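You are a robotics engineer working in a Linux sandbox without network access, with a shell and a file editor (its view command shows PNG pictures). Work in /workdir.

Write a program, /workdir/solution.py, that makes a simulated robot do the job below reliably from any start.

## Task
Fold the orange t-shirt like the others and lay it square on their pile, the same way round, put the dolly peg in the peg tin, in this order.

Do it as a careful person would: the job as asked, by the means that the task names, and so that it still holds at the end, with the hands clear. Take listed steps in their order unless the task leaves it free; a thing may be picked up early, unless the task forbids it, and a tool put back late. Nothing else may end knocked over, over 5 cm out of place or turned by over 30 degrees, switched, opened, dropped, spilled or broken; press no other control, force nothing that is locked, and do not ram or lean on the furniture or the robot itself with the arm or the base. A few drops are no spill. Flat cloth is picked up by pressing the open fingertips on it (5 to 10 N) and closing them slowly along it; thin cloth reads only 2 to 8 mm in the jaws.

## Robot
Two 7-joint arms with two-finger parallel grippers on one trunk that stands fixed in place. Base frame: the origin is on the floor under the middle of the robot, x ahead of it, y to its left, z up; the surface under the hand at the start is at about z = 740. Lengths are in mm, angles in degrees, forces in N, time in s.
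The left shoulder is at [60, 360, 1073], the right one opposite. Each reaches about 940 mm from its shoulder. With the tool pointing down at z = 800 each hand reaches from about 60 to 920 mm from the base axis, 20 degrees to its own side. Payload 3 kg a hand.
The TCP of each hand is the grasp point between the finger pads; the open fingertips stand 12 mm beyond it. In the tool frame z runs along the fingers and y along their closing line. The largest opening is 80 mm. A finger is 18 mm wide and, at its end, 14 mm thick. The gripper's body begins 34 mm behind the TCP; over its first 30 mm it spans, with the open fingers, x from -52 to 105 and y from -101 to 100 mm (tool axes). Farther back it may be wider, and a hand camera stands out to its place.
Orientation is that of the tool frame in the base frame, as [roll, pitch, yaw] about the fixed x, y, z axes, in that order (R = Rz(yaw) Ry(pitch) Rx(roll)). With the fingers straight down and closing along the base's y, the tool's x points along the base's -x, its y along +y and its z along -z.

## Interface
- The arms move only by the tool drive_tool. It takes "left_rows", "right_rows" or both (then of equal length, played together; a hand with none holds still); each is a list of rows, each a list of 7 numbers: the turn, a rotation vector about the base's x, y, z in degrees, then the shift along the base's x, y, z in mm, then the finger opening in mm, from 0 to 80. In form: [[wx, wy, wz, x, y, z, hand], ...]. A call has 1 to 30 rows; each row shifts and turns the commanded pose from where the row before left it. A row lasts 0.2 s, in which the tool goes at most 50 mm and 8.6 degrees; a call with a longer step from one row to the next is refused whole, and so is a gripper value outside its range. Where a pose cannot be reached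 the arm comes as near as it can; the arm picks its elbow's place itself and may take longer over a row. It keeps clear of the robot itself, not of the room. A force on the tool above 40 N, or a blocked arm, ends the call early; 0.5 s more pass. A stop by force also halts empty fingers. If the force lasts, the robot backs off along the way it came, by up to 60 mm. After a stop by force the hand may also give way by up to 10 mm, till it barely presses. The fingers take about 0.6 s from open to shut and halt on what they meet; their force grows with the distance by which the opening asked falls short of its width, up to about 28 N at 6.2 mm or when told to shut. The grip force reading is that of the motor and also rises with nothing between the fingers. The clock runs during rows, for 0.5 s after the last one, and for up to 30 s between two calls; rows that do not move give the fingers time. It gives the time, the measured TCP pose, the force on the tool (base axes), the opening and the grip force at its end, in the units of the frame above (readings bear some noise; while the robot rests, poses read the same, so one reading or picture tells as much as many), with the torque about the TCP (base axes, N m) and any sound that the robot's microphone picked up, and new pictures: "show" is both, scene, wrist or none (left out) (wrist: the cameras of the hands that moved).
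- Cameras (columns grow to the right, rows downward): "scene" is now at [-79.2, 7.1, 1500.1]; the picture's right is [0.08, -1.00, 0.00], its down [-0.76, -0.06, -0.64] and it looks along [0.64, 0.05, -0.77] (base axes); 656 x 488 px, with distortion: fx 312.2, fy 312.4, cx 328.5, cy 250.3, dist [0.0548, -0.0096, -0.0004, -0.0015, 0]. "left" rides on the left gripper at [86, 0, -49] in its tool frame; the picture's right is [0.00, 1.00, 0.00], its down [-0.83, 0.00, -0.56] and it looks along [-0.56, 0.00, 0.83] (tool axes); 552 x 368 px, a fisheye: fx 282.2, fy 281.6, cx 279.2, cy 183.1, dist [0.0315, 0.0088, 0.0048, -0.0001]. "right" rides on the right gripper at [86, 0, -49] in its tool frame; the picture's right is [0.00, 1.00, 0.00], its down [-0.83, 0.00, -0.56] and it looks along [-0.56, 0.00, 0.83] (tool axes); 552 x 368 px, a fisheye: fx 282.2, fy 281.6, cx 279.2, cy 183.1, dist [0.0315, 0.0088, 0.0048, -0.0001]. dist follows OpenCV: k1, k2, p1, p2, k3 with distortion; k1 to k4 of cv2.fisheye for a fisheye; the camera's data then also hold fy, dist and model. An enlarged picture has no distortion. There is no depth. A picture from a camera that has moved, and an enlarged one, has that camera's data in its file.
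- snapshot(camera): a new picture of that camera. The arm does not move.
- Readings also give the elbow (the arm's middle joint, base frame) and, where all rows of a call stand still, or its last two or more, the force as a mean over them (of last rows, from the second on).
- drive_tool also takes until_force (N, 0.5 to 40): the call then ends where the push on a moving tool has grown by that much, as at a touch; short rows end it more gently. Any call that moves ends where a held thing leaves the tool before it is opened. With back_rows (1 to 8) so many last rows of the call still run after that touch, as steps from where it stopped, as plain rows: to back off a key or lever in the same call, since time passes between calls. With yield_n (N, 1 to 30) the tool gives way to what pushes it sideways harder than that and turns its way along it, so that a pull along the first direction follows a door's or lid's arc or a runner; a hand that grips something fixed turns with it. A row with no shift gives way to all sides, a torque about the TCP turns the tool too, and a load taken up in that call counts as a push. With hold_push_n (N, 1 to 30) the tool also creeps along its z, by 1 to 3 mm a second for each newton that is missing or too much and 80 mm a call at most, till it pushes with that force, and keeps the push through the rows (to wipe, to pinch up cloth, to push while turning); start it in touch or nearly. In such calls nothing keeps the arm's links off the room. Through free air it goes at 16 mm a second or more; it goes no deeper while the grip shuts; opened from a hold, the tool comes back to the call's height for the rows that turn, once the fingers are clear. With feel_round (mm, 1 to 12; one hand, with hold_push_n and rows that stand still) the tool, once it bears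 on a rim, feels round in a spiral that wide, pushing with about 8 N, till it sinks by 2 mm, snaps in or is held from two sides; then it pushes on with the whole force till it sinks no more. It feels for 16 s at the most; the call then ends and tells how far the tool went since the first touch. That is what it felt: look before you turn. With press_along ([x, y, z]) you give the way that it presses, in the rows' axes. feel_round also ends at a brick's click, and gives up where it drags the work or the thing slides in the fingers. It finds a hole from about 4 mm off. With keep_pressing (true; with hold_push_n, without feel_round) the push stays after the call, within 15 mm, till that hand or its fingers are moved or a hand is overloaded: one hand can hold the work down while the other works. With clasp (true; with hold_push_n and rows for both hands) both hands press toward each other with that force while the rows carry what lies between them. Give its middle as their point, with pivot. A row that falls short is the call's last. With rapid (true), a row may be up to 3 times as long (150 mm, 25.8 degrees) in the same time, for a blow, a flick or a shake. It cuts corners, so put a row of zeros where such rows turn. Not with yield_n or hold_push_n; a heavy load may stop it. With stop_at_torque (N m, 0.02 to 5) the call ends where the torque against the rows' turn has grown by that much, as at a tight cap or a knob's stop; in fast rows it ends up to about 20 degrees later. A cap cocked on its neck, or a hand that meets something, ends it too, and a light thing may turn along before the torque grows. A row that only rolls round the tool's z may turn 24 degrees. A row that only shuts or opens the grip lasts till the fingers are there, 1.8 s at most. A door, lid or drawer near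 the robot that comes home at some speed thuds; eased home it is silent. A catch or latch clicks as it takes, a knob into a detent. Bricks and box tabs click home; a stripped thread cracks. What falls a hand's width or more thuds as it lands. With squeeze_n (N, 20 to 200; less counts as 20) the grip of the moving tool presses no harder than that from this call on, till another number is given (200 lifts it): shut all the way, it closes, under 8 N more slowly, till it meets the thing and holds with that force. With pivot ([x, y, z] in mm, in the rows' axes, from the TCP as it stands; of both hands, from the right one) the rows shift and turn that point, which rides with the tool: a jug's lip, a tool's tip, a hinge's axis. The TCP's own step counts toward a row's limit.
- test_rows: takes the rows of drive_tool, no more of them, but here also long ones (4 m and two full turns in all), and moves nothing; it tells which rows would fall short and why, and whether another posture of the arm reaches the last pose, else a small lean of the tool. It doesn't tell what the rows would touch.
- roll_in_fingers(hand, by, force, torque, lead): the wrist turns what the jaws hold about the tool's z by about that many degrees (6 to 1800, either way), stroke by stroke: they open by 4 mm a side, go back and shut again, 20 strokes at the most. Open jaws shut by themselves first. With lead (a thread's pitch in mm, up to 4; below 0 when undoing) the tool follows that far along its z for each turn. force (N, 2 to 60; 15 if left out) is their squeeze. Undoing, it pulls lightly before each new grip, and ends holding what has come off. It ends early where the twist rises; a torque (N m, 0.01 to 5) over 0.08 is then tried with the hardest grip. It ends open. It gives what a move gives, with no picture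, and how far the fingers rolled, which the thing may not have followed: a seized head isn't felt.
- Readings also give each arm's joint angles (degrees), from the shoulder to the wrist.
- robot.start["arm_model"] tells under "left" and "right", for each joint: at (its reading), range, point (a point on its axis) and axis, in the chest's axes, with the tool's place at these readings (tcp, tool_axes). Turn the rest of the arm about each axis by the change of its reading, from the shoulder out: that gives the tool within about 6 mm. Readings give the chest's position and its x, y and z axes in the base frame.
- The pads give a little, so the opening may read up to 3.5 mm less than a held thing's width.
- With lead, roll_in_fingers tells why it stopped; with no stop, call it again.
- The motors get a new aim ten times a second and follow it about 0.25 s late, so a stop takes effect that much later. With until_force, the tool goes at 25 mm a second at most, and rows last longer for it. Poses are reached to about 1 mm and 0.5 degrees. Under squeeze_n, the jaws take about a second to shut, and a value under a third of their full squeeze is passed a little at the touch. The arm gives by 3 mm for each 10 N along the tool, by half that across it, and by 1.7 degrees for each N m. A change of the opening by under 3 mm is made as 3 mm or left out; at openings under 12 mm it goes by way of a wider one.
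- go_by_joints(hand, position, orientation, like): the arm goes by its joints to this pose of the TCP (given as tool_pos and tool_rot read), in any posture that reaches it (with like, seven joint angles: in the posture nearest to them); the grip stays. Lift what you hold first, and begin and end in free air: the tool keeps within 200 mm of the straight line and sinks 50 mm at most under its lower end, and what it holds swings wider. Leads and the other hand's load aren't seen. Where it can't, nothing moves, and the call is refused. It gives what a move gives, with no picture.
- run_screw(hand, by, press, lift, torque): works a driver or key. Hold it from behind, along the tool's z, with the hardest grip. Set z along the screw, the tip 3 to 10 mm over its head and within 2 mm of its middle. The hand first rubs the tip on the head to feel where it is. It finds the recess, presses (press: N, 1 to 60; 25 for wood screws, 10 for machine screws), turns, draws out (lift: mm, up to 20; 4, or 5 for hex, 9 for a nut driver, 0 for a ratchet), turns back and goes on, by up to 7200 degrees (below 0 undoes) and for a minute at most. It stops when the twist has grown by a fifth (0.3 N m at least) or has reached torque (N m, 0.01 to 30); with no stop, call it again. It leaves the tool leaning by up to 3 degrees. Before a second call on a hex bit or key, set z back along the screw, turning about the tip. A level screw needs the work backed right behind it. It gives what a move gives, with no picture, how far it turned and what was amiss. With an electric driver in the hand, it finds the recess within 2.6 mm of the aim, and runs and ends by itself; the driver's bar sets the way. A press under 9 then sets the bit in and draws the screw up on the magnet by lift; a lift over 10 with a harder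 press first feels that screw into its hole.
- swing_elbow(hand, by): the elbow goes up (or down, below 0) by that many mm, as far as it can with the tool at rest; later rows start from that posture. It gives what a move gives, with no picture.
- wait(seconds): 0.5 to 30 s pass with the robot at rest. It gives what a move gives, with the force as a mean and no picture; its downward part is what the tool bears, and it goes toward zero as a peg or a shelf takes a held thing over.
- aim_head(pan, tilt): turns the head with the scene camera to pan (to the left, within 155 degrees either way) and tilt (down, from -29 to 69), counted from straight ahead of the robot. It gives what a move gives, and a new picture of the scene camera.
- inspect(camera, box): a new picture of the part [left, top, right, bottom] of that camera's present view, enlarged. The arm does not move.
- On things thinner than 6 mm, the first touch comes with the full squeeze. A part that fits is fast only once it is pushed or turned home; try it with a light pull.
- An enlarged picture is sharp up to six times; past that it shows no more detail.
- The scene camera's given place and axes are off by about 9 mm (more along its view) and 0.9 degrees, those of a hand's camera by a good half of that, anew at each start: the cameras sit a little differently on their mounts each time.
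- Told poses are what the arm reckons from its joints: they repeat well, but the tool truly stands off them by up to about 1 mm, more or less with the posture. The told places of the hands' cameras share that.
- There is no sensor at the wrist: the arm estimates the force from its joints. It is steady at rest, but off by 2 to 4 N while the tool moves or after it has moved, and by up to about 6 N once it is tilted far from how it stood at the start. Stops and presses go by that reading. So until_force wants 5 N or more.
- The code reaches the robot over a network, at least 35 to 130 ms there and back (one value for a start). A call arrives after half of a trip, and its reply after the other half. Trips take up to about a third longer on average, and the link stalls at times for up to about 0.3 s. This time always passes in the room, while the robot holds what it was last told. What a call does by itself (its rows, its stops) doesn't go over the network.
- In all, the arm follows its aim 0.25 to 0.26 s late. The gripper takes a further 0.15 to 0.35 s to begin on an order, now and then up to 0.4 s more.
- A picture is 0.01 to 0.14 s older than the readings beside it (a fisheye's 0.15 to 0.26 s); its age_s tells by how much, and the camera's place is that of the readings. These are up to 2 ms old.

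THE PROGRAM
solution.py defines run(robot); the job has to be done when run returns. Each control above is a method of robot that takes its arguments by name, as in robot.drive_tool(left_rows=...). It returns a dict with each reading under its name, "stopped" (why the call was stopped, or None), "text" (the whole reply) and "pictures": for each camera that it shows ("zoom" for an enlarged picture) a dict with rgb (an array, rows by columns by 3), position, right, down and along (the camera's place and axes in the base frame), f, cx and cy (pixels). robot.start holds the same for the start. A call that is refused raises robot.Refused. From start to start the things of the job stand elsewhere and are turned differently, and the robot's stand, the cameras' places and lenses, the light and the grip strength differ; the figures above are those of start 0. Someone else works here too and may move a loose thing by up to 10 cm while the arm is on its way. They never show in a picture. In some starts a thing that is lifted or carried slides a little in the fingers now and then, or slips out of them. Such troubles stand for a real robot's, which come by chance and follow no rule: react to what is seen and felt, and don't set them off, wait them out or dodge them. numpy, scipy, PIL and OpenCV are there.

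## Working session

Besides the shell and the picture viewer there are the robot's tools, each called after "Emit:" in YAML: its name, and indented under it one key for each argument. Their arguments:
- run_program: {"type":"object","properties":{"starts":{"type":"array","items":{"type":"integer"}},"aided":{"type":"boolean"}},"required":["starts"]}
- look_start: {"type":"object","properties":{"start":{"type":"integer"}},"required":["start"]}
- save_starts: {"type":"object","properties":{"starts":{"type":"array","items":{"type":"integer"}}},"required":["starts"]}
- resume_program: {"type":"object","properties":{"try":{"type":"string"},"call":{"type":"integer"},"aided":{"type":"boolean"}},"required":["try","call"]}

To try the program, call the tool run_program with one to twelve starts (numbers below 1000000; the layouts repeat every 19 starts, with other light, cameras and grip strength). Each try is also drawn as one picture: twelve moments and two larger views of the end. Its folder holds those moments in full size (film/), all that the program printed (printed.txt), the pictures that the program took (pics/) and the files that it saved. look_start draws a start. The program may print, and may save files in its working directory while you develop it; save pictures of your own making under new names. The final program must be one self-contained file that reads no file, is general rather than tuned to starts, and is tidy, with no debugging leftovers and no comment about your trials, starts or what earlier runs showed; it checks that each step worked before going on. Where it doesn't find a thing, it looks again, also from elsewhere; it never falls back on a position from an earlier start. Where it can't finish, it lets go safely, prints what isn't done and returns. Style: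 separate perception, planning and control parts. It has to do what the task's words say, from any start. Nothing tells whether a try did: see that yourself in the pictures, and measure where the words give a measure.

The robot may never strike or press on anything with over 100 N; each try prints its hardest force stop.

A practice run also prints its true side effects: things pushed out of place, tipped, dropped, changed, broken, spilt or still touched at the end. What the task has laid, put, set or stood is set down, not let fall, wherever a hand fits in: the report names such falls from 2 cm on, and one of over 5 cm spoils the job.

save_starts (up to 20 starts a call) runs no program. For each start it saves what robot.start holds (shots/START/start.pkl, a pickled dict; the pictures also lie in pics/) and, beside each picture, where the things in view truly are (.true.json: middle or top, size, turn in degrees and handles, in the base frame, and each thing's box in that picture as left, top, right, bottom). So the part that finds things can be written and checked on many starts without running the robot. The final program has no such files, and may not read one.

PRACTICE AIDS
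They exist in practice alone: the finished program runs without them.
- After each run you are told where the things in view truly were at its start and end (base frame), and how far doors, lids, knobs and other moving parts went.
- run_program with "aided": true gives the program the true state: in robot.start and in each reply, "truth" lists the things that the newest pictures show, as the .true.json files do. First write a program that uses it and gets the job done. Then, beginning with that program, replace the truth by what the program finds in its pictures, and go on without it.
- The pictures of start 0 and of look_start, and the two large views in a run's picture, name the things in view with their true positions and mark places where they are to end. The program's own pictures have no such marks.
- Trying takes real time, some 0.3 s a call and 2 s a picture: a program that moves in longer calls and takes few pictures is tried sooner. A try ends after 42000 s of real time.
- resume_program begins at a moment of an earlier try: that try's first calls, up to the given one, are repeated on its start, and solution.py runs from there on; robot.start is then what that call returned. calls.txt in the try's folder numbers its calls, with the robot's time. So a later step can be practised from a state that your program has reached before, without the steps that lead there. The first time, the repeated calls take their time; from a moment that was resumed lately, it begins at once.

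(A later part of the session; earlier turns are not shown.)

```bash
cd /workdir && cat src/e2_fold.py; cat dev/hook.py; cat dev/t10.py; cat dev/mk.sh; cat dev/ed.py
```

```text
class Folding:
    """Folds the spread shirt to the size of those on the pile: both sides onto its back, then in half."""

    def __init__(self, bench, pile):
        self.bench, self.arms, self.eyes, self.table = bench, bench.arms, bench.eyes, bench.table
        self.pile = pile

    def run(self, cloth, frame):
        """Gives the frame of the folded shirt, with x toward its collar."""
        strip = self.fold_sides(cloth, frame)
        if np.any(np.abs(strip.size - (SHIRT_LENGTH, self.pile.size[1])) > 30) or strip.fullness < 0.79:
            raise Setback("the shirt's sides are not folded in straight")
        self.halve(strip)
        return Frame(strip.frame.to_table((strip.size[0] / 3, 0)), strip.frame.angle)

    def fold_sides(self, cloth, frame):
        """Turn both sides onto the shirt's back, first the one whose sleeve is spread less."""
        half_width, flat = self.pile.size[1] / 2, frame.from_table(cloth.outline)
        first = -1 if flat[:, 1].max() > 25 - flat[:, 1].min() else 1
        for side, other_half in ((first, HEM[1] - 4), (-first, half_width - 1)):
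            for _ in range(4):
                skew = side * (other_half - reach_out(cloth.outline, frame, 370, -side))
                frame = Frame(frame.origin, frame.angle + heading((370, skew)))
                flap = plan_flap(cloth.outline, frame, side, half_width, flat)
                if not flap:
                    break
                with self.bench.trying():
                    self.turn_over(flap)
                cloth = Cloth(self.eyes.look('right', frame.to_table((SHIRT_LENGTH / 2, 0)), 280, TABLE + 8))
                collar, miss = find_collar(cloth.outline, frame)
                if miss > 8:
                    raise Setback('the shirt has been dragged out of shape')
                frame = Frame(collar.origin, frame.angle)
        return Slab(cloth.outline, frame.angle)

    def turn_over(self, flap):
        yaws = {hand: self.arms.pose(hand)[3] for hand in HANDS}
        plans = (plan_flap_hand(flap, FLAP_DEPTH + deeper, self.table, yaws) for deeper in (0, 8, 16, 26, 38))
        for hand, pinch, last in itertools.islice(filter(None, plans), 3):
            self.arms.pinch({hand: pinch}, thickness=2)
            if self.arms.holds(hand):
                self.arms.carry({hand: plan_arch(self.arms.pose(hand), last, flap.arch)})
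                self.arms.release({hand: flap.edge.inward}, width=25.0)
                return
        raise Setback('a side of the shirt could not be pinched')

    def halve(self, strip):
        """Carry the shoulders over to the hem with both hands."""
        for room in (ARM_ROOM, 1.6 * ARM_ROOM):
            with self.bench.trying():
                plans = plan_two_pinches(shoulder_edges(strip), self.table, swivel=0, room=room, tilt=4.0)
                self.arms.pinch_both(plans, thickness=3)
                break
            self.arms.travel({})
        else:
            raise Setback("the shirt's shoulders could not be pinched")
        self.arms.carry(plan_halving(strip, {hand: self.arms.pose(hand) for hand in HANDS}, self.table))
        self.arms.release(dict.fromkeys(HANDS, strip.frame.angle), width=25.0)


class Stacking:
    """Slides the folded shirt beside the pile, draws it up onto the pile by its edge and squares it there."""

    GAP, ALL_LAYERS = 100.0, 5.8

    def __init__(self, bench):
        self.bench, self.arms, self.eyes, self.table = bench, bench.arms, bench.eyes, bench.table
        point = self.table.find_pile()
        self.hand = 'left' if point[1] > 0 else 'right'
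        self.pile = self.look_at_pile(point)

    def look_at_pile(self, point):
        sight = self.eyes.look(self.hand, point, 230, PILE_TOP - 4, height=440)
        return Slab(find_blob(sight.green, sight.grid, (25e3, 7e4), 'the pile of shirts')).collar_first()

    def look_at_shirt(self, frame, floor):
        """The folded shirt near a frame: its cloth and its shape."""
        cloth = Cloth(self.eyes.look(self.hand, frame.origin, 200, floor + 14, height=440))
        return cloth, Slab(cloth.outline, frame.angle)

    def judge(self, cloth, shirt, slack):
        faults = faults_of_fold(cloth, shirt, self.pile, slack)
        if faults:
            raise Setback('the shirt is not folded neatly: ' + ', '.join(faults))
        return shirt

    def run(self, frame, slack):
        shirt = self.judge(*self.look_at_shirt(frame, TABLE), 1.0)
        self.pile = pile = self.look_at_pile(self.pile.frame.origin)
        side = np.sign(pile.frame.from_table(shirt.frame.origin)[1])
        beside = Frame(pile.frame.to_table((0, side * (pile.size[1] + self.GAP))), pile.frame.angle)
        for depth in (44, 54, 62):
            shirt = self.judge(*self.bring_to(beside, shirt), slack)
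            if self.draw_up(shirt, side, depth):
                return self.square(shirt)
            shirt = self.look_at_shirt(shirt.frame, TABLE)[1]
        raise Setback('the folded shirt could not be pinched through all its layers')

    def bring_to(self, goal, shirt):
        """Slide the shirt over the table till it lies near a frame; gives how it is last seen."""
        for _ in range(3):
            turn = np.clip(wrap(goal.angle - shirt.frame.angle), -100, 100)
            then = Frame(goal.origin, shirt.frame.angle + turn)
            first, last = (frame.to_table((-12, 0)) for frame in (shirt.frame, then))
            self.push(first, last - first, shirt.frame.angle + 90, turn, TABLE, jaws=OPEN, force=8, step=20)
            cloth, shirt = self.look_at_shirt(then, TABLE)
            off = [*goal.from_table(shirt.frame.origin), wrap(shirt.frame.angle - goal.angle)]
            if np.all(np.abs(off) < (12, 25, 4)):
                break
        return cloth, shirt

    def square(self, before):
        """Push the corners that lag behind into their places, and see that the shirt lies neatly on the pile."""
        cloth, shirt = self.look_at_shirt(self.pile.frame, PILE_TOP)
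        for _ in range(3):
            spot, shift = plan_squaring(shirt, before, self.pile.frame)
            if length(shift) < 12:
                break
            self.push(spot, shift + 3 * unit(heading(shift)), heading(shift), 0.0, PILE_TOP, jaws=20.0, force=6, step=8)
            cloth, shirt = self.look_at_shirt(self.pile.frame, PILE_TOP)
        if edge_offset(self.judge(cloth, shirt, 1.0), self.pile) > 24:
            raise Setback('the shirt does not lie square on the pile')

    def push(self, spot, shift, across, turn, floor, jaws, force, step):
        """Press the fingers on the folded shirt, side by side across a direction, and shift and turn them."""
        arms, hand = self.arms, self.hand
        middle = (yaw_middle(hand, spot) + yaw_middle(hand, spot + shift) - turn) / 2
        yaw = middle + wrap(across - middle, 180)
        arms.jaws[hand] = jaws
        arms.travel({hand: eased(hand, make_pose(spot, floor + 27, yaw))})
        arms.drive({hand: [[0.0] * 6 + [jaws]] * 8}, hold_push_n=force)
        arms.follow({hand: [eased(hand, make_pose(spot + shift, min(arms.pose(hand)[2], floor + 21), yaw + turn))]},
                    step=step, rest=1, hold_push_n=force)

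    def draw_up(self, shirt, side, depth):
        """Pinch the side that faces the pile and, if all layers are in the fingers, draw the shirt onto the pile."""
        hand, frame = self.hand, shirt.frame
        spot = frame.to_table((-8, -side * (reach_out(shirt.outline, frame, -8, -side) - depth)))
        closing = frame.angle + 90 * side
        flip = min((-90, 90), key=lambda flip: abs(wrap(closing + flip - yaw_middle(hand, spot))))
        self.arms.pinch({hand: make_pinch(hand, spot, closing, flip, 0, width=depth + 16.0, tilt=7.5)}, thickness=6)
        whole = self.arms.opening(hand) > self.ALL_LAYERS
        if whole:
            self.arms.carry({hand: plan_drawing_up(self.arms.pose(hand), frame, self.pile.frame, side)}, step=30)
        self.arms.release({hand: closing + 180}, width=40.0)
        return whole


class PegPutting:
    """Puts the dolly peg in its tin."""

    def __init__(self, bench):
        self.bench, self.arms, self.eyes, self.table = bench, bench.arms, bench.eyes, bench.table

    def run(self):
        for attempt in range(4):
            with self.bench.trying():
                if attempt:
                    self.table = self.eyes.survey()
                self.work(self.table.find_peg(), self.table.find_tin())
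                return
        raise Setback('the dolly peg is not in its tin')

    def work(self, peg_place, tin_place):
        """Move the peg till it is seen lying in the tin."""
        for _ in range(6):
            tin, peg = self.look_at_tin(tin_place), self.look_at_peg(peg_place)
            if lies_in(peg, tin):
                return
            hand, take, put = plan_peg_move(peg, tin.frame, self.table)
            with self.bench.trying():
                self.take(hand, take)
                self.bring(hand, take, put, tin)
            peg_place, tin_place = self.arms.pose(hand)[:2], tin.frame.origin
        raise Setback('the dolly peg does not come to lie in its tin')

    def look(self, point, z):
        sight = self.eyes.look('left' if point[1] > 0 else 'right', point, 190, z, height=380)
        self.table.update(sight)
        return sight

    def look_at_tin(self, point):
        sight = self.look(point, TIN_RIM)
        return Slab(find_blob(sight.yellow, sight.grid, (6e3, 4e4), 'the peg tin'))

    def look_at_peg(self, point):
        sight = self.look(point, TABLE + PEG_WIDTH / 2)
        masks = [sight.wood & (sight.greenness < limit) for limit in (0.13, 0.10, 0.08)]
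        peg = find_peg(masks, sight.bare | sight.yellow, sight.grid)
        self.table.leave_out(peg.to_table([(-70, -28), (70, -28), (70, 28), (-70, 28)]))
        return peg

    def take(self, hand, pose):
        self.arms.jaws[hand] = PEG_OPENING
        self.arms.travel({hand: at_height(pose, pose[2] + 34)})
        self.arms.follow({hand: [pose]}, step=6, until_force=8)
        self.arms.jaws[hand] = 0.0
        self.arms.drive({hand: [[0.0] * 7]})
        if abs(self.arms.opening(hand) - PEG_WIDTH) > 7:
            self.open_and_rise(hand)
            raise Setback('the fingers have missed the peg')

    def bring(self, hand, first, last, tin):
        """Carry the peg to a pose and set it down; if that is in the tin and the tin has gone, carry it back."""
        self.arms.carry({hand: plan_peg_way(first, last, self.table)})
        if length(last[:2] - tin.frame.origin) < 30:
            if not is_in_place(tin, self.eyes.glance(hand, tin.frame.origin, 130, TIN_RIM)):
                first, last = last, first
                self.arms.carry({hand: plan_peg_way(first, last, self.table)})
        self.arms.follow({hand: [last]}, step=6, until_force=6)
        self.open_and_rise(hand)

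    def open_and_rise(self, hand):
        self.arms.jaws[hand] = PEG_WIDTH + 14
        self.arms.drive({hand: [[0, 0, 0, 0, 0, up, self.arms.jaws[hand]] for up in (0, 0, 20, 45)]})


def put_shirt_on_pile(bench):
    """Spread, fold and stack the shirt; whenever the outcome is not neat, begin again from where it lies."""
    stacking, spreading = Stacking(bench), Spreading(bench)
    with bench.trying():
        spreading.open_up(bench.table.find_shirt())
    for attempt in range(12):
        with bench.trying():
            return stacking.run(Folding(bench, stacking.pile).run(*spreading.run()), slack=min(0.2 * attempt, 1.0))
        if bench.arms.reading['t'] > PATIENCE:
            break
    raise Setback('the orange shirt does not lie neatly folded on the pile')


def run(robot):
    try:
        bench = Bench(robot)
    except Setback as setback:
        print(f'Not done: neither the shirt nor the peg, because {setback}')
        return
    for step in (put_shirt_on_pile, lambda bench: PegPutting(bench).run()):
        try:
            step(bench)
        except Setback as setback:
            bench.let_go()
            print(f'Not done: {setback}')
            with suppress(Setback):
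                bench.table = bench.eyes.survey()
    with suppress(Setback):
        bench.arms.travel({})
# ---- dev hooks
import pickle, time, traceback
LOG = open('log.txt', 'w'); T0 = time.time(); PICS = []
np.set_printoptions(precision=1, suppress=True, linewidth=200)
def log(*a):
    print(*a, file=LOG, flush=True)
def R(x):
    return np.round(np.asarray(x, float)).astype(int).tolist()
_drive = Arms.drive
def drive(self, steps, **o):
    try:
        _drive(self, steps, **o)
    finally:
        r = self.reading
        who = [f.name for f in traceback.extract_stack()[-7:-1] if f.name not in ('follow', 'run', '<module>', 'wrapped')][-3:]
        log('t=%.0f/%.0f' % (r['t'], time.time() - T0), '.'.join(who), *['%s%s f%s w%.1f g%.0f' % (h[0], R(self.pose(h)), R(r[h + '_contact_force']), r[h + '_opening'], r[h + '_gripper_force']) for h in steps], (r['stopped'] or '')[:110])
Arms.drive = drive
_follow = Arms.follow
def follow(self, ways, **o):
    _follow(self, ways, **o)
    for h, w in ways.items():
        e = self.pose(h) - w[-1]
        if np.abs(e).max() > 8 and 'until_force' not in o: log('  SHORT', h, R(e), R(self.reading[h + '_joint angles']), 'gap %.0f' % arm_gap({h: self.pose(h) for h in HANDS}), [l[:200] for l in self.reading['text'].split(chr(10)) if 'short' in l or 'row' in l][:1])
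Arms.follow = follow
class Spy:
    def __init__(self, robot): self._r = robot; self.truth = None; self.n = 0
    def __getattr__(self, k):
        f = getattr(self._r, k)
        if k in ('start', 'Refused'): return f
        def wrapped(**kw):
            try: r = f(**kw); self.n += 1
            except self._r.Refused as e: log('  REFUSED', k, str(e)[:250]); raise
            if k == 'inspect': self.truth = r.get('truth')
            return r
        return wrapped
def flush():
    if PICS:
        s, im = PICS[-1]
        cv2.imwrite('o%02d.jpg' % len(PICS), im.transpose(1, 0, 2)[::-1, ::-1, ::-1])
def draw(points, colour, closed=True):
    s, im = PICS[-1]
    if len(points): cv2.polylines(im, [np.round(s.grid.cells(points)).astype(np.int32)], closed, colour, 2)
    flush()
_look = Eyes.glance
def look(self, hand, point, radius, z, **k):
    s = _look(self, hand, point, radius, z, **k)
    if PICS: PICS[-1] = None
    PICS.append((s, s.rgb.copy())); flush()
    t = [t for t in self.arms.robot.truth or [] if 'orange' in t['name']]
    pickle.dump(dict(view=vars(s.view), tint=s.table_tint, point=point, radius=radius, z=z, truth=self.arms.robot.truth), open('o%02d.pkl' % len(PICS), 'wb'))
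    log('LOOK', len(PICS), 'call', self.arms.robot.n, *([R(t[0]['own_corners']), R(t[0]['neck']), t[0]['lies_open'], t[0]['top_z']] if t else []))
    if t:
        for p, c in zip(t[0]['own_corners'] + [t[0]['neck']], ((0, 0, 255), (0, 255, 255), (255, 0, 255), (255, 255, 255), (0, 0, 0))):
            draw(np.array(p[:2]) + 5 * unit(np.arange(0, 360, 45)).T, c)
    return s
Eyes.glance = look
_fit = LieFinder.fit
def fit(self, cloth, creased):
    lie, m = _fit(self, cloth, creased)
    log('  FIT', creased, np.array(lie), '%.2f %.2f misfit %.3f' % (lie.scale_x, lie.scale_y, m), 'area', cloth.area, 'print', cloth.print_shows)
    if creased or m < .15:
        for l in lie.layers(SHIRT): draw(l, (255, 255, 0) if creased else (255, 255, 255))
    return lie, m
LieFinder.fit = fit
_pinch = Arms.pinch
def pinch(self, pinches, **k):
    for p in pinches.values():
        d = p.slide / length(p.slide) * p.width / 2
        draw([p.pose[:2] - d, p.pose[:2] + d], (0, 255, 0))
    _pinch(self, pinches, **k)
Arms.pinch = pinch
_survey = Eyes.survey
def survey(self):
    t = _survey(self)
    log('MOUNTS', {h: np.round(m, 3).tolist() for h, m in self.mounts.items()}, {h: np.round(m.astype(float), 3).tolist() for h, m in self.table_tints.items()})
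    pickle.dump([(vars(s.view), s.table_tint) for s in t.sights], open('survey.pkl', 'wb'))
    return t
Eyes.survey = survey
_lane = plan_lane
def plan_lane(table):
    l = _lane(table); log('  LANE', R(l.origin), l.angle)
    im = np.dstack([table.top * 120, table.things * 255, table.GRID.fill(l.to_table(SHIRT * (-1, 1) + (435, 0))) * 255]).astype(np.uint8)
    cv2.imwrite('map.png', im.transpose(1, 0, 2)[::-1, ::-1])
    return l
def print(*a, file=None, **k):
    import builtins
    builtins.print(*a, file=file, **k)
    if file is None: log('PRINT', *a)
def resumed(robot):
    """A bench rebuilt from the saved calibration whose hand positions match best."""
    import base64, zlib
    b = Bench.__new__(Bench); b.arms = arms = Arms(Spy(robot)); b.eyes = Eyes(arms)
    arms.jaws = {h: 0.0 if arms.opening(h) < 15 else arms.opening(h) if arms.opening(h) < 75 else OPEN for h in HANDS}
    b.table = t = b.eyes.survey()
    t._set_things(t.things & (depth_inside(~ndimage.binary_fill_holes(t.agreed('orange', 0.3)), t.GRID) > 20), t.low)
    b.lane = plan_lane(t)
    return b
_slab = Slab.__init__
def slab(self, outline, about=None):
    _slab(self, outline, about)
    log('  SLAB', R(self.frame.origin), '%.1f' % self.frame.angle, R(self.size), '%.3f' % self.fullness)
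    if PICS: draw(self.frame.to_table(self.size / 2 * np.array([(1, 1), (1, -1), (-1, -1), (-1, 1)])), (255, 255, 255))
Slab.__init__ = slab
_flap = plan_flap
def plan_flap(cloth, frame, side, half, flat):
    f = _flap(cloth, frame, side, half, flat)
    draw(frame.to_table([(0, half * side), (430, half * side)]), (0, 255, 255))
    if f: draw(f.target + 3 * unit(np.arange(0, 360, 45)).T, (0, 255, 0))
    log('  SIDES', R(frame.origin), '%.1f' % frame.angle, [R([reach_out(cloth, frame, s, d) for s in (40, 120, 200, 300, 380)]) for d in (1, -1)], f and (R(frame.from_table(f.edge.point)), R(frame.from_table(f.target))))
    return f
V = {}
_swing = Arms.swing
def swing(self, hand, pose):
    _swing(self, hand, pose)
    j = np.array(self.reading[hand + '_joint angles']); e = self.pose(hand) - pose
    if np.abs(j - posture(hand, pose)[0]).max() > SWING_LOG or np.abs(e).max() > 4: log('  SWING', hand, 't=%.0f' % self.reading['t'], R(pose), R(e), R(j), R(j - posture(hand, pose)[0]))
Arms.swing = swing
SWING_LOG = 35
_collar = find_collar
def find_collar(outline, rough):
    f, m = _collar(outline, rough); log('  COLLAR', R(f.origin), R(f.angle), '%.1f' % m)
    draw(f.to_table(COLLAR), (0, 255, 255), False)
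    return f, m

_faults = faults_of_fold
def faults_of_fold(cloth, slab, pile, slack):
    f = _faults(cloth, slab, pile, slack); log('  JUDGE', slack, f)
    return [] if V.get('lax') and slab.fullness > 0.75 else f
_shirt = Stacking.look_at_shirt
def look_at_shirt(self, frame, floor):
    cloth, slab = _shirt(self, frame, floor); c = find_neckline(cloth, slab); pile = self.pile
    log('  FOLD', R(slab.size), 'full %.3f bulge %.0f neckline %s creased %.3f' % (slab.fullness, slab.bulge(), R(slab.frame.from_table(c)), creased_share(cloth, slab)),
        'off', R(pile.frame.from_table(slab.frame.origin)), '%.1f' % wrap(slab.frame.angle - pile.frame.angle), 'edge %.0f' % edge_offset(slab, pile),
        *['neck %s' % R(slab.frame.from_table(t['neck'][:2])) for t in self.arms.robot.truth or [] if 'orange' in t['name']])
    return cloth, slab
Stacking.look_at_shirt = look_at_shirt
_squaring = plan_squaring
def plan_squaring(shirt, before, pile):
    p = _squaring(shirt, before, pile)
    for a, b in [p]: draw([a, a + b], (0, 255, 0)); log('  FOLD push', R(pile.from_table(a)), R(turned(b, -pile.angle)))
    return p
def marked(cls, name, before, after):
    g = getattr(cls, name)
    def f(*a, **k):
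        if before: log(before)
        r = g(*a, **k)
        if after: log(after)
        return r
    setattr(cls, name, f)
marked(Folding, 'fold_sides', None, 'STRIP'); marked(Stacking, 'run', None, 'STACKED'); marked(PegPutting, 'run', 'PEG', 'PEGDONE')
_run = run
PATIENCE = 1900.0
def run(robot):
    _run(Spy(robot))
cd /workdir; cat src/*.py dev/hook.py $1 > solution.py; python -m py_compile solution.py; date
def sub(p,a,b):
    p='/workdir/'+p; s=open(p).read(); assert s.count(a)==1,(p,a,s.count(a)); open(p,'w').write(s.replace(a,b))
def between(p,a,b,new):
    p='/workdir/'+p; s=open(p).read(); i=s.index(a); j=s.index(b,i) if b else len(s); open(p,'w').write(s[:i]+new+s[j:])
```

```bash
cd /workdir && cat dev/basket.py; cat /tmp/r.py; cat /tmp/q.py; cat dev/mock.py; ls; ls dev
```

```text
exec(open('/workdir/dev/mock.py').read())
def box(t,size=None):
    F=Frame(np.array(t['centre'][:2]),t['yaw']); c=np.array([(1,1),(1,-1),(-1,-1),(-1,1)])*(size or t['size'][:2])/2
    return F.to_table(np.concatenate([np.linspace(a,b,12) for a,b in zip(c,np.roll(c,-1,0))]))
ims=[]
for d in sys.argv[1:]:
    d=d.replace(':','_start'); o=pickle.load(open(f'/workdir/runs/{d}/o02.pkl','rb'))
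    b=box([x for x in o['truth'] if 'basket' in x['name']][0]); side=b[:,1]<b[:,1].mean()-60
    p=box([x for x in pickle.load(open(f'/workdir/runs/{d}/o01.pkl','rb'))['truth'] if 'red t' in x['name']][0]); ps=p[:,1]>p[:,1].mean()+60
    t=table_of(d); out=[d]
    for k in (0,3,5,6):
        if k: t.update(sight_of(d,k))
        if k in (0,6):
            c=t.clearance(b,True)[side]; q=t.clearance(p,True)[ps]; l=_lane(t); out+=['basket',R([c.min(),np.median(c),c.max()]),'pile',R([q.min(),np.median(q),q.max()]),R([*l.origin,l.angle]),'|']
            im=np.dstack([t.top*120,t.things*160+(t.from_tall<0)*95,t.top*0]).astype(np.uint8)
            cv2.polylines(im,[np.round(t.GRID.cells(x)).astype(np.int32) for x in (b,p)],True,(0,0,255),1)
            ims.append(im.transpose(1,0,2)[::-1,::-1][60:320,80:620-140])
    P(*out)
while len(ims)%4: ims.append(ims[0]*0)
cv2.imwrite('/workdir/pics/a.png',np.vstack([np.hstack(ims[i:i+4]) for i in range(0,len(ims),4)]))
exec(open('/workdir/dev/mock.py').read())
rng=np.random.default_rng(0)
ims=[]
for lay,d in sorted(FIRST.items())+[(16,'034_start244')]:
    t=table_of(d); lane=_lane(t)
    ims.append(cv2.resize(map_pic(t,lane.to_table(SHIRT*(-1,1)+(435,0))),None,fx=.6,fy=.6,interpolation=cv2.INTER_AREA))
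    try:
        ground=t.agreed('bare')|t.agreed('yellow')
        peg=find_peg([t.agreed('wood',s)&t.top for s in (.3,.5)],ground,t.GRID)
        tin=Slab(find_blob(t.agreed('yellow'),t.GRID,(6e3,4e4),'tin'))
        t.leave_out(peg.to_table([(-70,-28),(70,-28),(70,28),(-70,28)]))
        h,take,put=plan_peg_move(peg,tin.frame,t)
        bad=0;n=0
        for k in range(6):
            p=Frame(peg.origin+100*unit(rng.uniform(0,360)),peg.angle+rng.uniform(-30,30))
            if t.room(p.to_table([(-50,0),(0,0),(50,0)])).min()<25: continue
            n+=1
            try: plan_peg_move(p,tin.frame,t)
            except Setback: bad+=1; P('   bad',R(p.origin),R(p.angle),R(t.room(p.to_table([(-50,0),(0,0),(50,0)]))))
        P(lay,d,R(peg.origin),R(tin.frame.origin),h,R(take),R(put),bad,n)
    except Setback as e: P(lay,d,e)
rows=[np.hstack(ims[i:i+4]) for i in range(0,20,4)]
cv2.imwrite('/workdir/pics/a.png',np.vstack(rows))
exec(open('/workdir/dev/mock.py').read())
import builtins
P=builtins.print
V['lax']=True; Mock.truth=None
for s,ns in ((227,(1,6,7,8,9,10,11,12,13,15,16,17,18,18)),(212,(1,6,7,8,9,10)),(213,(1,7,8,9,10,11)),(225,(1,6,7,8,9,10)),(214,(1,7,8,9,10,11,12,13,14,15,15,15))):
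    d=f'031_start{s}'; b=Bench.__new__(Bench); b.arms=Arms(Mock()); b.table=table_of(d); b.lane=plan_lane(b.table)
    b.eyes=MockEyes(d,ns); b.eyes.glance=b.eyes.look
    K=Stacking(b); t=time.time()
    try:
        f=Folding(b,K.pile).run(*Spreading(b).run()); P(s,f,time.time()-t)
        b.arms.robot.held=7
        K.run(f,0)
    except (Setback,StopIteration) as e: P('->',e)
import os,sys,glob,pickle
os.makedirs('/tmp/mock',exist_ok=True); os.chdir('/tmp/mock')
exec(''.join(open(f).read() for f in sorted(glob.glob('/workdir/src/*.py'))+['/workdir/dev/hook.py']))
def view(d):
    v=View.__new__(View); v.__dict__.update(d); return v
def table_of(d):
    return TableMap([Sight(view(v),t,TableMap.GRID,TABLE) for v,t in pickle.load(open('/workdir/runs/'+d+'/survey.pkl','rb'))])
def sight_of(d,n,z=None):
    o=pickle.load(open('/workdir/runs/%s/o%02d.pkl'%(d,n),'rb')); p,r=o['point'],o['radius']
    s=Sight(view(o['view']),o['tint'],Grid(p-1.2*r,p+1.2*r,1.),z or o['z']); s.truth=o['truth']
    PICS.append((s,s.rgb.copy())); return s
class Mock:
    class Refused(Exception): pass
    def __init__(s):
        s.p={h:PARKING[h][:3].copy() for h in HANDS}; s.r={h:tool_axes(PARKING[h]) for h in HANDS}; s.w=dict.fromkeys(HANDS,80.); s.start=s.read()
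    def read(s):
        d=dict(t=0,stopped=None,text='')
        for h in HANDS: d.update({h+'_tool_pos':s.p[h].tolist(),h+'_tool_rot':Rotation.from_matrix(s.r[h]).as_euler('xyz',degrees=True),h+'_opening':max(s.w[h],s.held),h+'_contact_force':[0,0,0],h+'_gripper_force':25,h+'_joint angles':[0]*7})
        return d
    held=2.4
    def drive_tool(s,**k):
        for h in HANDS:
            for row in k.get(h+'_rows',[]):
                assert length(row[:3])<=8.6 and length(row[3:6])<=50,row
                s.p[h]=s.p[h]+row[3:6]; s.r[h]=Rotation.from_rotvec(row[:3],degrees=True).as_matrix()@s.r[h]; s.w[h]=row[6]
                if 'until_force' in k: break
        return s.read()
    def go_by_joints(s,hand,position,orientation,like):
        s.p[hand]=np.array(position); s.r[hand]=Rotation.from_euler('xyz',orientation,degrees=True).as_matrix(); return s.read()
SWING_LOG=1e9
class MockEyes:
    def __init__(s,d,ns): s.d,s.ns=d,list(ns)
    def look(s,*a,**k):
        if not s.ns: raise StopIteration
        return sight_of(s.d,s.ns.pop(0))
import builtins,re
P=builtins.print
def looks_of(d):
    out={}; n=0
    for l in open(f'/workdir/runs/{d}/log.txt'):
        if l.startswith('LOOK'): n=int(l.split()[1]); out[n]=[]
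        elif n: out[n].append(l)
    return out
def table_at(d,n,survey=None):
    """The map as it stood at look n."""
    t=table_of(survey or d)
    ks=[k for k,ls in looks_of(d).items() if k<=n and any(l.startswith('  LANE') for l in ls)]
    for k in ks[-3:]: t.update(sight_of(d,k))
    return t
def map_pic(t,*polys):
    im=np.dstack([t.top*120,t.things*160+(t.from_tall<0)*95,t.GRID.fill(*polys)*255]).astype(np.uint8)
    return im.transpose(1,0,2)[::-1,::-1][50:].copy()
FIRST={int(d[-3:])%19:os.path.basename(d) for d in sorted(glob.glob('/workdir/runs/03[0147]_*')+glob.glob('/workdir/runs/029_*')) if os.path.exists(d+'/survey.pkl') and open(d+'/log.txt').read().count('MOUNTS')==1}
__pycache__
dev
pics
runs
shots
solution.py
src
start0
base.py
basket.py
cols.py
e1.py
e10.py
e11.py
e12.py
e13.py
e2.py
e3.py
e4.py
e5.py
e6.py
e7.py
e8.py
e9.py
ed.py
fold.sh
green.py
grow.py
half.py
half2.py
hangs.py
hook.py
key.py
last.sh
lay.py
lays.py
mk.sh
mock.py
mont.py
pick.py
raw.py
refit.py
rows.py
s1.py
s2.py
s3.py
s4.py
s5.py
s6.py
s7.py
sleeves.py
states.py
story.py
sum.sh
t1.py
t10.py
t2.py
t3.py
t4.py
t5.py
t6.py
t7.py
t8.py
t9.py
up.sh
```

```bash
cd /workdir && ls runs | grep ^038; time python dev/basket.py $(ls runs | grep '^038_start[0-9]*$' | sed 's/_start/:/')
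```

```text
038_start266
038_start268
038_start269
038_start270
038_start271
038_start272
038_start273
038_start276
038_start277
038_start279
038_start281
038_start284
038_start266 basket [-14, -9, -2] pile [-12, 4, 22] [330, -40, 3] | basket [-14, -9, -2] pile [-12, 4, 22] [330, -40, 3] |
038_start268 basket [-17, -9, -6] pile [-25, 2, 25] [420, -10, 0] | basket [-17, -9, -7] pile [-25, 2, 25] [420, -10, 0] |
038_start269 basket [-8, -3, 2] pile [-8, 10, 22] [340, -380, 21] | basket [-18, -3, 2] pile [-8, 10, 22] [340, -370, 21] |
038_start270 basket [-41, -8, -5] pile [-14, 5, 22] [310, -450, 24] | basket [-41, -8, -5] pile [-14, 5, 22] [310, -450, 24] |
038_start271 basket [-30, -8, -6] pile [-24, 7, 27] [350, -210, 9] | basket [-30, -8, -6] pile [-24, 7, 27] [350, -210, 12] |
038_start272 basket [-32, -7, -4] pile [-8, 4, 21] [420, -10, 0] | basket [-32, -7, -4] pile [-8, 4, 21] [420, -10, 0] |
038_start273 basket [-9, -8, -7] pile [-7, 8, 19] [390, -220, 15] | basket [-22, -8, -7] pile [-7, 8, 19] [390, -220, 15] |
038_start276 basket [-13, -9, -6] pile [-11, 4, 24] [420, -60, 3] | basket [-25, -8, -6] pile [-11, 4, 24] [420, -60, 3] |
038_start277 basket [-9, -6, -5] pile [-10, 11, 24] [320, 80, 0] | basket [-9, -6, -5] pile [-10, 10, 24] [320, 80, 0] |
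038_start279 basket [-40, -7, -6] pile [-19, 6, 27] [340, -110, 18] | basket [-40, -7, -6] pile [-19, 6, 27] [340, -110, 18] |
038_start281 basket [-25, -8, -5] pile [-8, 6, 23] [350, -280, 15] | basket [-25, -8, -5] pile [-6, 6, 23] [350, -280, 15] |
038_start284 basket [-27, -10, -8] pile [-25, -1, 24] [380, -80, 3] | basket [-27, -9, -8] pile [-25, -1, 24] [380, -80, 3] |
real	1m3.338s
user	1m2.111s
sys	0m1.617s
```

View /workdir/pics/a.png

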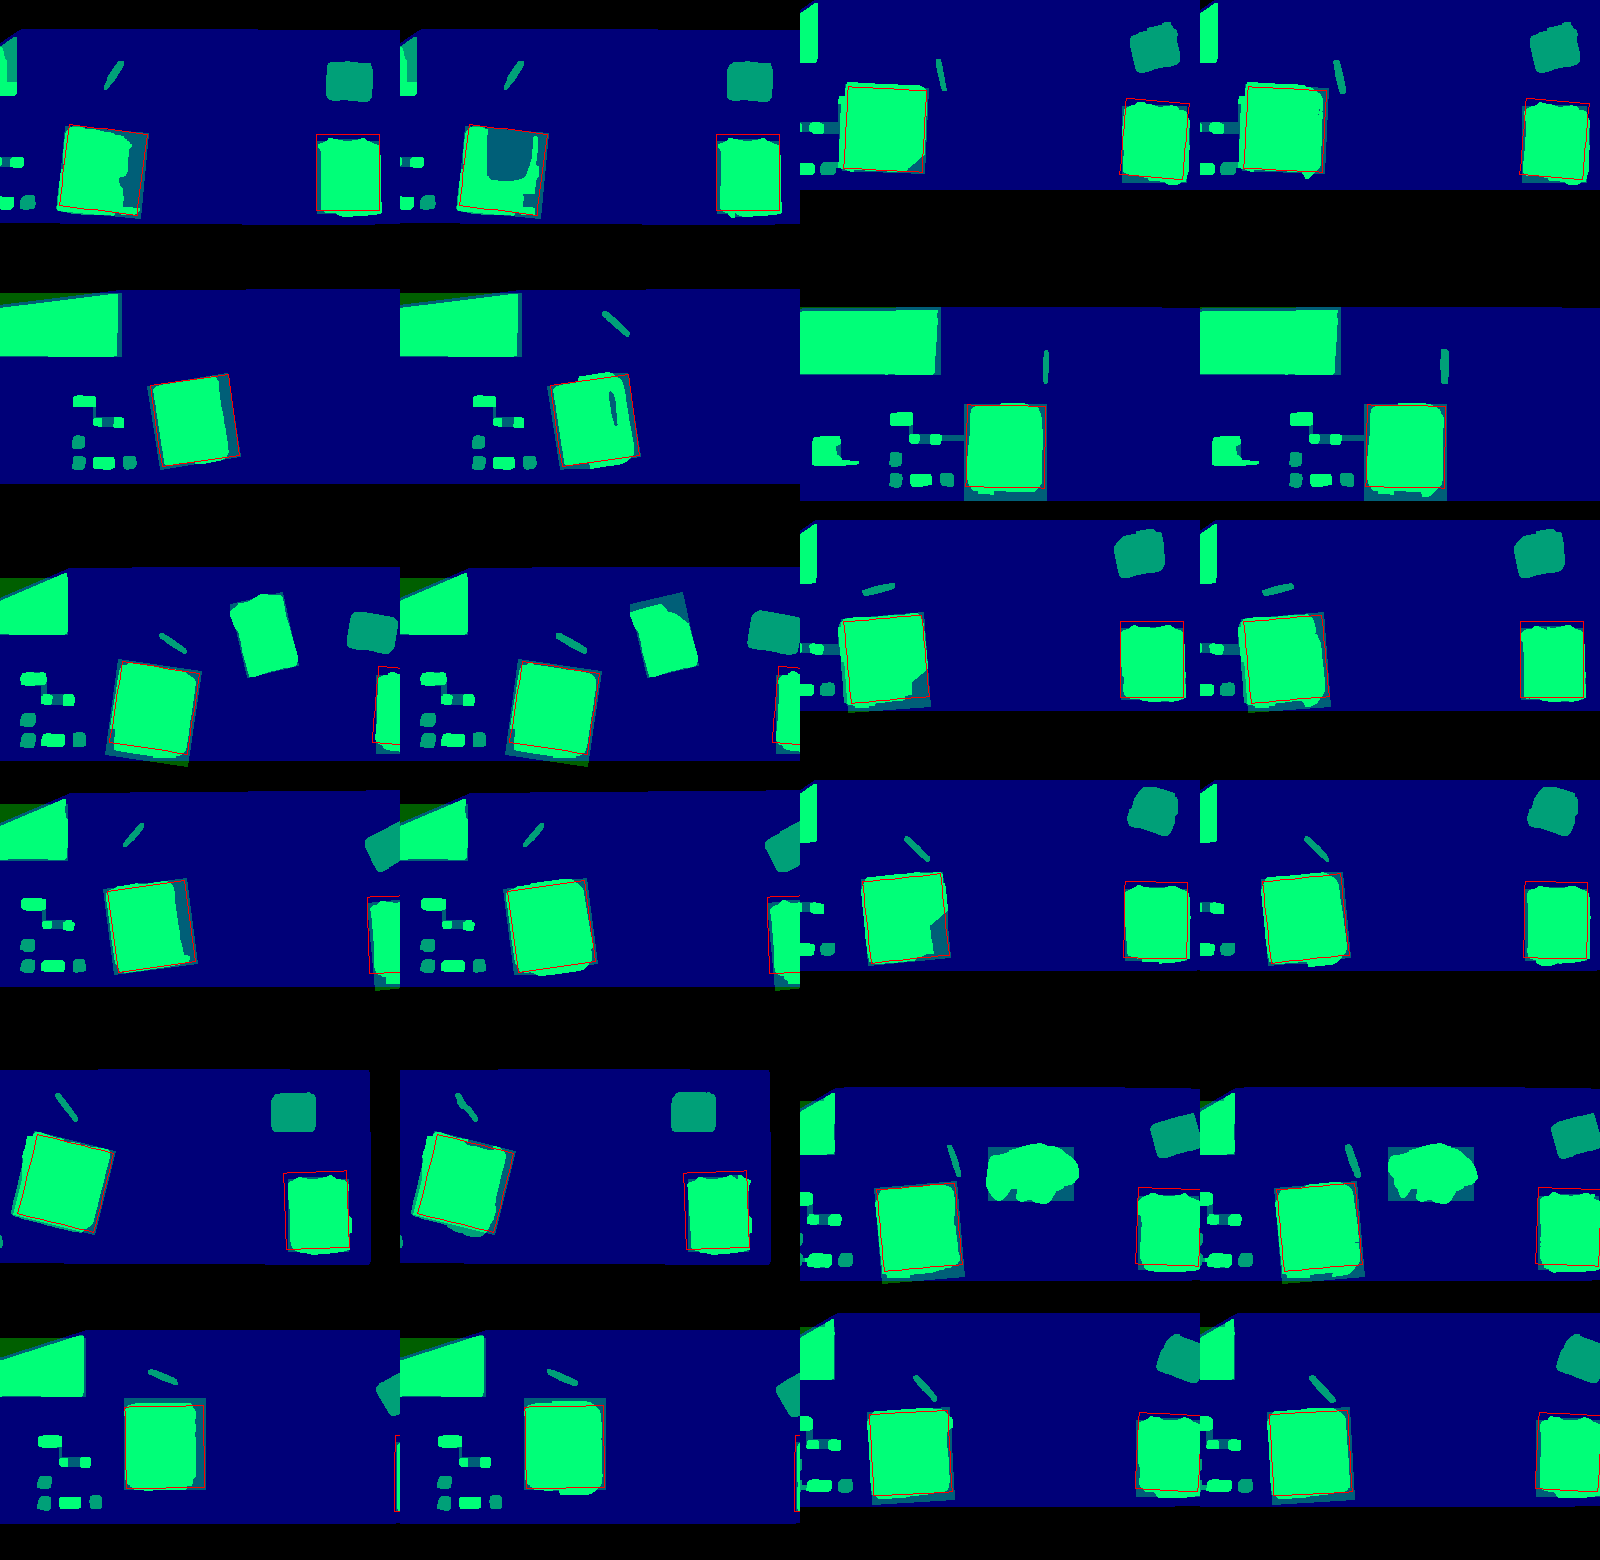

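```bash
cd /workdir && cat dev/half2.py; python dev/half2.py 038 2>&1 | tail -40; cat dev/sleeves.py; python dev/sleeves.py 038 2>&1 | tail -70
```

```text
exec(open('/workdir/dev/mock.py').read())
np.set_printoptions(precision=2,suppress=True,linewidth=200)
def T(d,n):
    t=[t for t in pickle.load(open(f'{d}/o{n:02d}.pkl','rb'))['truth'] if 'orange' in t['name']][0]; return np.array(t['own_corners']+[t['neck']])
def H(l): return np.array([list(map(int,x)) for x in re.findall(r'[lr]\[(-?\d+), (-?\d+), (-?\d+)',l)],float)
rows=[];EST=[];names=[]
for d in sorted(sum((glob.glob(f'/workdir/runs/{r}_*') for r in sys.argv[1:]),[])):
    L=open(d+'/log.txt').read().split('\n')
    for i,l in enumerate(L):
        if l.startswith('LOOK'): n=int(l.split()[1])
        if l=='STRIP':
            m=re.search(r'\[(-?\d+), (-?\d+)\] (\S+) \[(\d+), (\d+)\] (\S+)',L[i-1]); F=Frame(np.array([float(m[1]),float(m[2])]),float(m[3]))
            seg=L[i:i+40]; seg=seg[:next(k for k,x in enumerate(seg+['PRINT']) if x.startswith('PRINT') or x.startswith('  FOLD'))+1]
            if not seg[-1].startswith('  FOLD'): continue
            pp={}
            for x in seg:
                if 'pinch.pinch ' in x:
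                    for h,a,b,w in re.findall(r'([lr])\[(-?\d+), (-?\d+).*? w(\S+)',x): pp[h]=(*F.from_table((float(a),float(b))),float(w))
            c=[x for x in seg if 'halve.carry' in x][-1]; rel=F.from_table(H(c)[:,:2]); w2=list(map(float,re.findall(r' w(\S+)',c)))
            A=T(d,n);a,b=F.from_table(A[:,:2]),F.from_table(T(d,n+1)[:,:2])
            f=re.search(r'\[(\d+), (\d+)\] full (\S+) bulge (\d+).* neck \[(-?\d+), (-?\d+)',seg[-1])
            if not f: continue
            s=[x for x in L[:i] if x.startswith('  SIDES')][-3:]; cy=[F.from_table(list(map(float,re.search(r'\[(-?\d+), (-?\d+)',x).groups())))[1] for x in s]; EST.append([*cy,a[4,1]])
            mid=(pp['l'][1]+pp['r'][1])/2
            rows.append([float(m[5]),a[4,1],a[4,1]-mid,pp['l'][2]-pp['r'][2],w2[0]-w2[1],pp['l'][0]-pp['r'][0],a[2:4,1].mean(),rel[:,1].mean(),b[4,1]-rel[:,1].mean(),(b-a)[:2,1].mean(),*map(float,f.groups())]); names.append('%s:%s:%d'%(d[14:17],d[23:],n))
X=np.array(rows); P(len(X)); cols='width neck_in_strip neck_off_mid dw dw_end dx cuffs rel_y neck_off_rel hem_shift L W full bulge neckx necky'.split()
for k,c in enumerate(cols): P('%-14s mean %6.1f sd %5.1f  corr necky %5.2f  corr neck_off_rel %5.2f'%(c,X[:,k].mean(),X[:,k].std(),stats.spearmanr(X[:,k],X[:,-1])[0],stats.spearmanr(X[:,k],X[:,8])[0]))
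E=np.array(EST); P('est err',(E[:,:3]-E[:,3:]).mean(0),(E[:,:3]-E[:,3:]).std(0))
mid=X[:,1]-X[:,2]
for t in (8,15):
  for A in ([E[:,2]-mid],[E[:,1]-mid],[E[:,2]-mid,X[:,5]],[E[:,2]-mid,X[:,5],X[:,3]],[X[:,2]]):
    A=np.column_stack([np.ones(len(X)),*A]); c=np.linalg.lstsq(A,X[:,t],rcond=None)[0]; P(cols[t],c,(X[:,t]-A@c).std())
for t in (10,11,12):
  A=np.column_stack([np.ones(len(X)),X[:,0]-175,abs(X[:,2])]); c=np.linalg.lstsq(A,X[:,t],rcond=None)[0]; P(cols[t],c,(X[:,t]-A@c).std())
21
width          mean  172.5 sd  11.0  corr necky  0.35  corr neck_off_rel  0.16
neck_in_strip  mean    7.5 sd   7.5  corr necky  0.61  corr neck_off_rel  0.87
neck_off_mid   mean    7.8 sd   9.2  corr necky  0.75  corr neck_off_rel  0.92
dw             mean    0.1 sd   2.6  corr necky -0.28  corr neck_off_rel -0.37
dw_end         mean   -0.0 sd   1.3  corr necky -0.34  corr neck_off_rel -0.32
dx             mean   -0.6 sd   8.9  corr necky -0.31  corr neck_off_rel -0.55
cuffs          mean    3.3 sd  19.4  corr necky -0.14  corr neck_off_rel -0.11
rel_y          mean   -0.5 sd   3.5  corr necky  0.12  corr neck_off_rel  0.24
neck_off_rel   mean    6.5 sd  12.4  corr necky  0.83  corr neck_off_rel  1.00
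hem_shift      mean   -1.7 sd   9.8  corr necky -0.50  corr neck_off_rel -0.22
L              mean  227.0 sd  10.1  corr necky  0.19  corr neck_off_rel  0.23
W              mean  184.8 sd  14.7  corr necky  0.20  corr neck_off_rel  0.15
full           mean    0.9 sd   0.0  corr necky  0.06  corr neck_off_rel -0.05
bulge          mean    6.9 sd   4.2  corr necky -0.30  corr neck_off_rel  0.01
neckx          mean  102.2 sd  10.4  corr necky -0.01  corr neck_off_rel -0.04
necky          mean    3.2 sd  15.9  corr necky  1.00  corr neck_off_rel  0.83
est err [-2.53 -2.87 -3.72] [5.96 5.74 6.07]
neck_off_rel [-1.12  1.87] 6.830115548735203
neck_off_rel [-0.25  1.37] 7.1636199086966545
neck_off_rel [-0.89  1.8  -0.09] 6.7921338141152034
neck_off_rel [-0.75  1.8   0.01 -0.71] 6.6000711658194975
neck_off_rel [-2.9   1.21] 5.495723800413493
necky [-4.78  1.96] 11.592072240543006
necky [-3.24  1.31] 12.596269270239254
necky [-5.68  2.24  0.37] 11.233559182832536
necky [-5.54  2.23  0.47 -0.75] 11.107255151972888
necky [-6.32  1.22] 11.188429966561934
L [226.52   0.04   0.07] 10.081295185824013
W [187.84   0.96  -0.07] 10.46170569392208
full [ 0.88  0.   -0.  ] 0.041756569011388495
import re,glob,ast,numpy as np,sys
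rows=[]
for f in sorted(sum((glob.glob(f'/workdir/runs/{r}_*/log.txt') for r in sys.argv[1:]),[])):
    prev=None;flat=None;n=0;pin=None;rel=None
    for l in open(f):
        if l.startswith('LOOK'): n=int(l.split()[1])
        if l.startswith('  FIT'): flat=None;prev=None
        if l.startswith('t=') and 'turn_over.pinch.pinch' in l: pin=ast.literal_eval(re.search(r'[lr](\[.*?\])',l)[1]); w=float(re.search(r' w([\d.]+)',l)[1])
        if l.startswith('t=') and 'turn_over.carry' in l: rel=ast.literal_eval(re.search(r'[lr](\[.*?\])',l)[1])
        if l.startswith('PRINT'): prev=None
        m=re.match(r'  SIDES (\[.*?\]) (\S+) (\[\[.*\]\]) (.*)',l)
        if not m: continue
        o,a,r,fl=ast.literal_eval(m[1]),float(m[2]),ast.literal_eval(m[3]),ast.literal_eval(m[4])
        if flat is None: flat=r;k=0
        if prev and prev[3] and prev[3][0][0]<250:
            s=0 if prev[3][0][1]>0 else 1; sg=1-2*s;k+=1
            sw=((pin[3]-prev[1]+90)%180-90)*sg
            rows.append((f.split('/')[3].replace('_start',':')+':%d'%n,k,s,flat[s][1],prev[3][0][0],abs(prev[3][0][1]),prev[3][1][0],-sg*prev[3][1][1],round(sw),w,rel[2]-740,prev[2][s][4],*r[s]))
        prev=(o,a,r,fl)
if __name__=='__main__':
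    X=np.array([r[1:] for r in rows],float)
    print('k s flat tipx tip tx ty swivel w z hem0 | 40 120 200 300 380',len(X))
    for k in (1,2):
      for lo,hi in ((0,195),(195,215),(215,260)):
        for a,b in ((-50,10),(10,20),(20,30),(30,38),(38,45),(45,80)):
            m=(X[:,0]==k)&(X[:,4]>=lo)&(X[:,4]<hi)&(X[:,6]>=a)&(X[:,6]<b)
            if m.sum()>1: print(k,(lo,hi),(a,b),m.sum(),X[m][:,2:].mean(0).round().astype(int),X[m][:,11:].std(0).round().astype(int))
k s flat tipx tip tx ty swivel w z hem0 | 40 120 200 300 380 66
1 (0, 195) (-50, 10) 10 [189 118 180 105  -9  -6   3  35  91  88  89  92  93  91] [9 5 6 7 6]
1 (195, 215) (10, 20) 2 [209 126 204  84  12 -30   6  35  88  96  88  86  83  81] [2 2 2 2 2]
1 (215, 260) (30, 38) 2 [230 122 222  86  34   0   2  35  78  78  76  72  75  76] [1 0 2 1 2]
1 (215, 260) (38, 45) 3 [237 133 226 102  42  20   3  35  87  75  74  72  70  65] [ 5  3  3 10 14]
1 (215, 260) (45, 80) 13 [244 131 229  97  48  26   3  35  90  77  73  68  65  60] [ 3  3  5  9 14]
2 (0, 195) (-50, 10) 4 [192 121 178 102  -6  15   3  34  88  83  87  88  88  85] [7 5 4 2 3]
2 (195, 215) (20, 30) 2 [222 130 207 106  26  22   3  36  78  86  87  86  82  76] [ 2  9 12 12 11]
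2 (195, 215) (30, 38) 3 [229 131 211  98  32 -30   3  36  79  85  80  79  80  77] [2 4 4 4 2]
2 (215, 260) (38, 45) 8 [238 128 220  94  42  20   3  34  84  76  72  66  67  72] [ 7  6 10 13 21]
2 (215, 260) (45, 80) 13 [246 131 226  88  51  16   3  35  81  77  72  62  58  56] [ 4  5  7  9 14]
```

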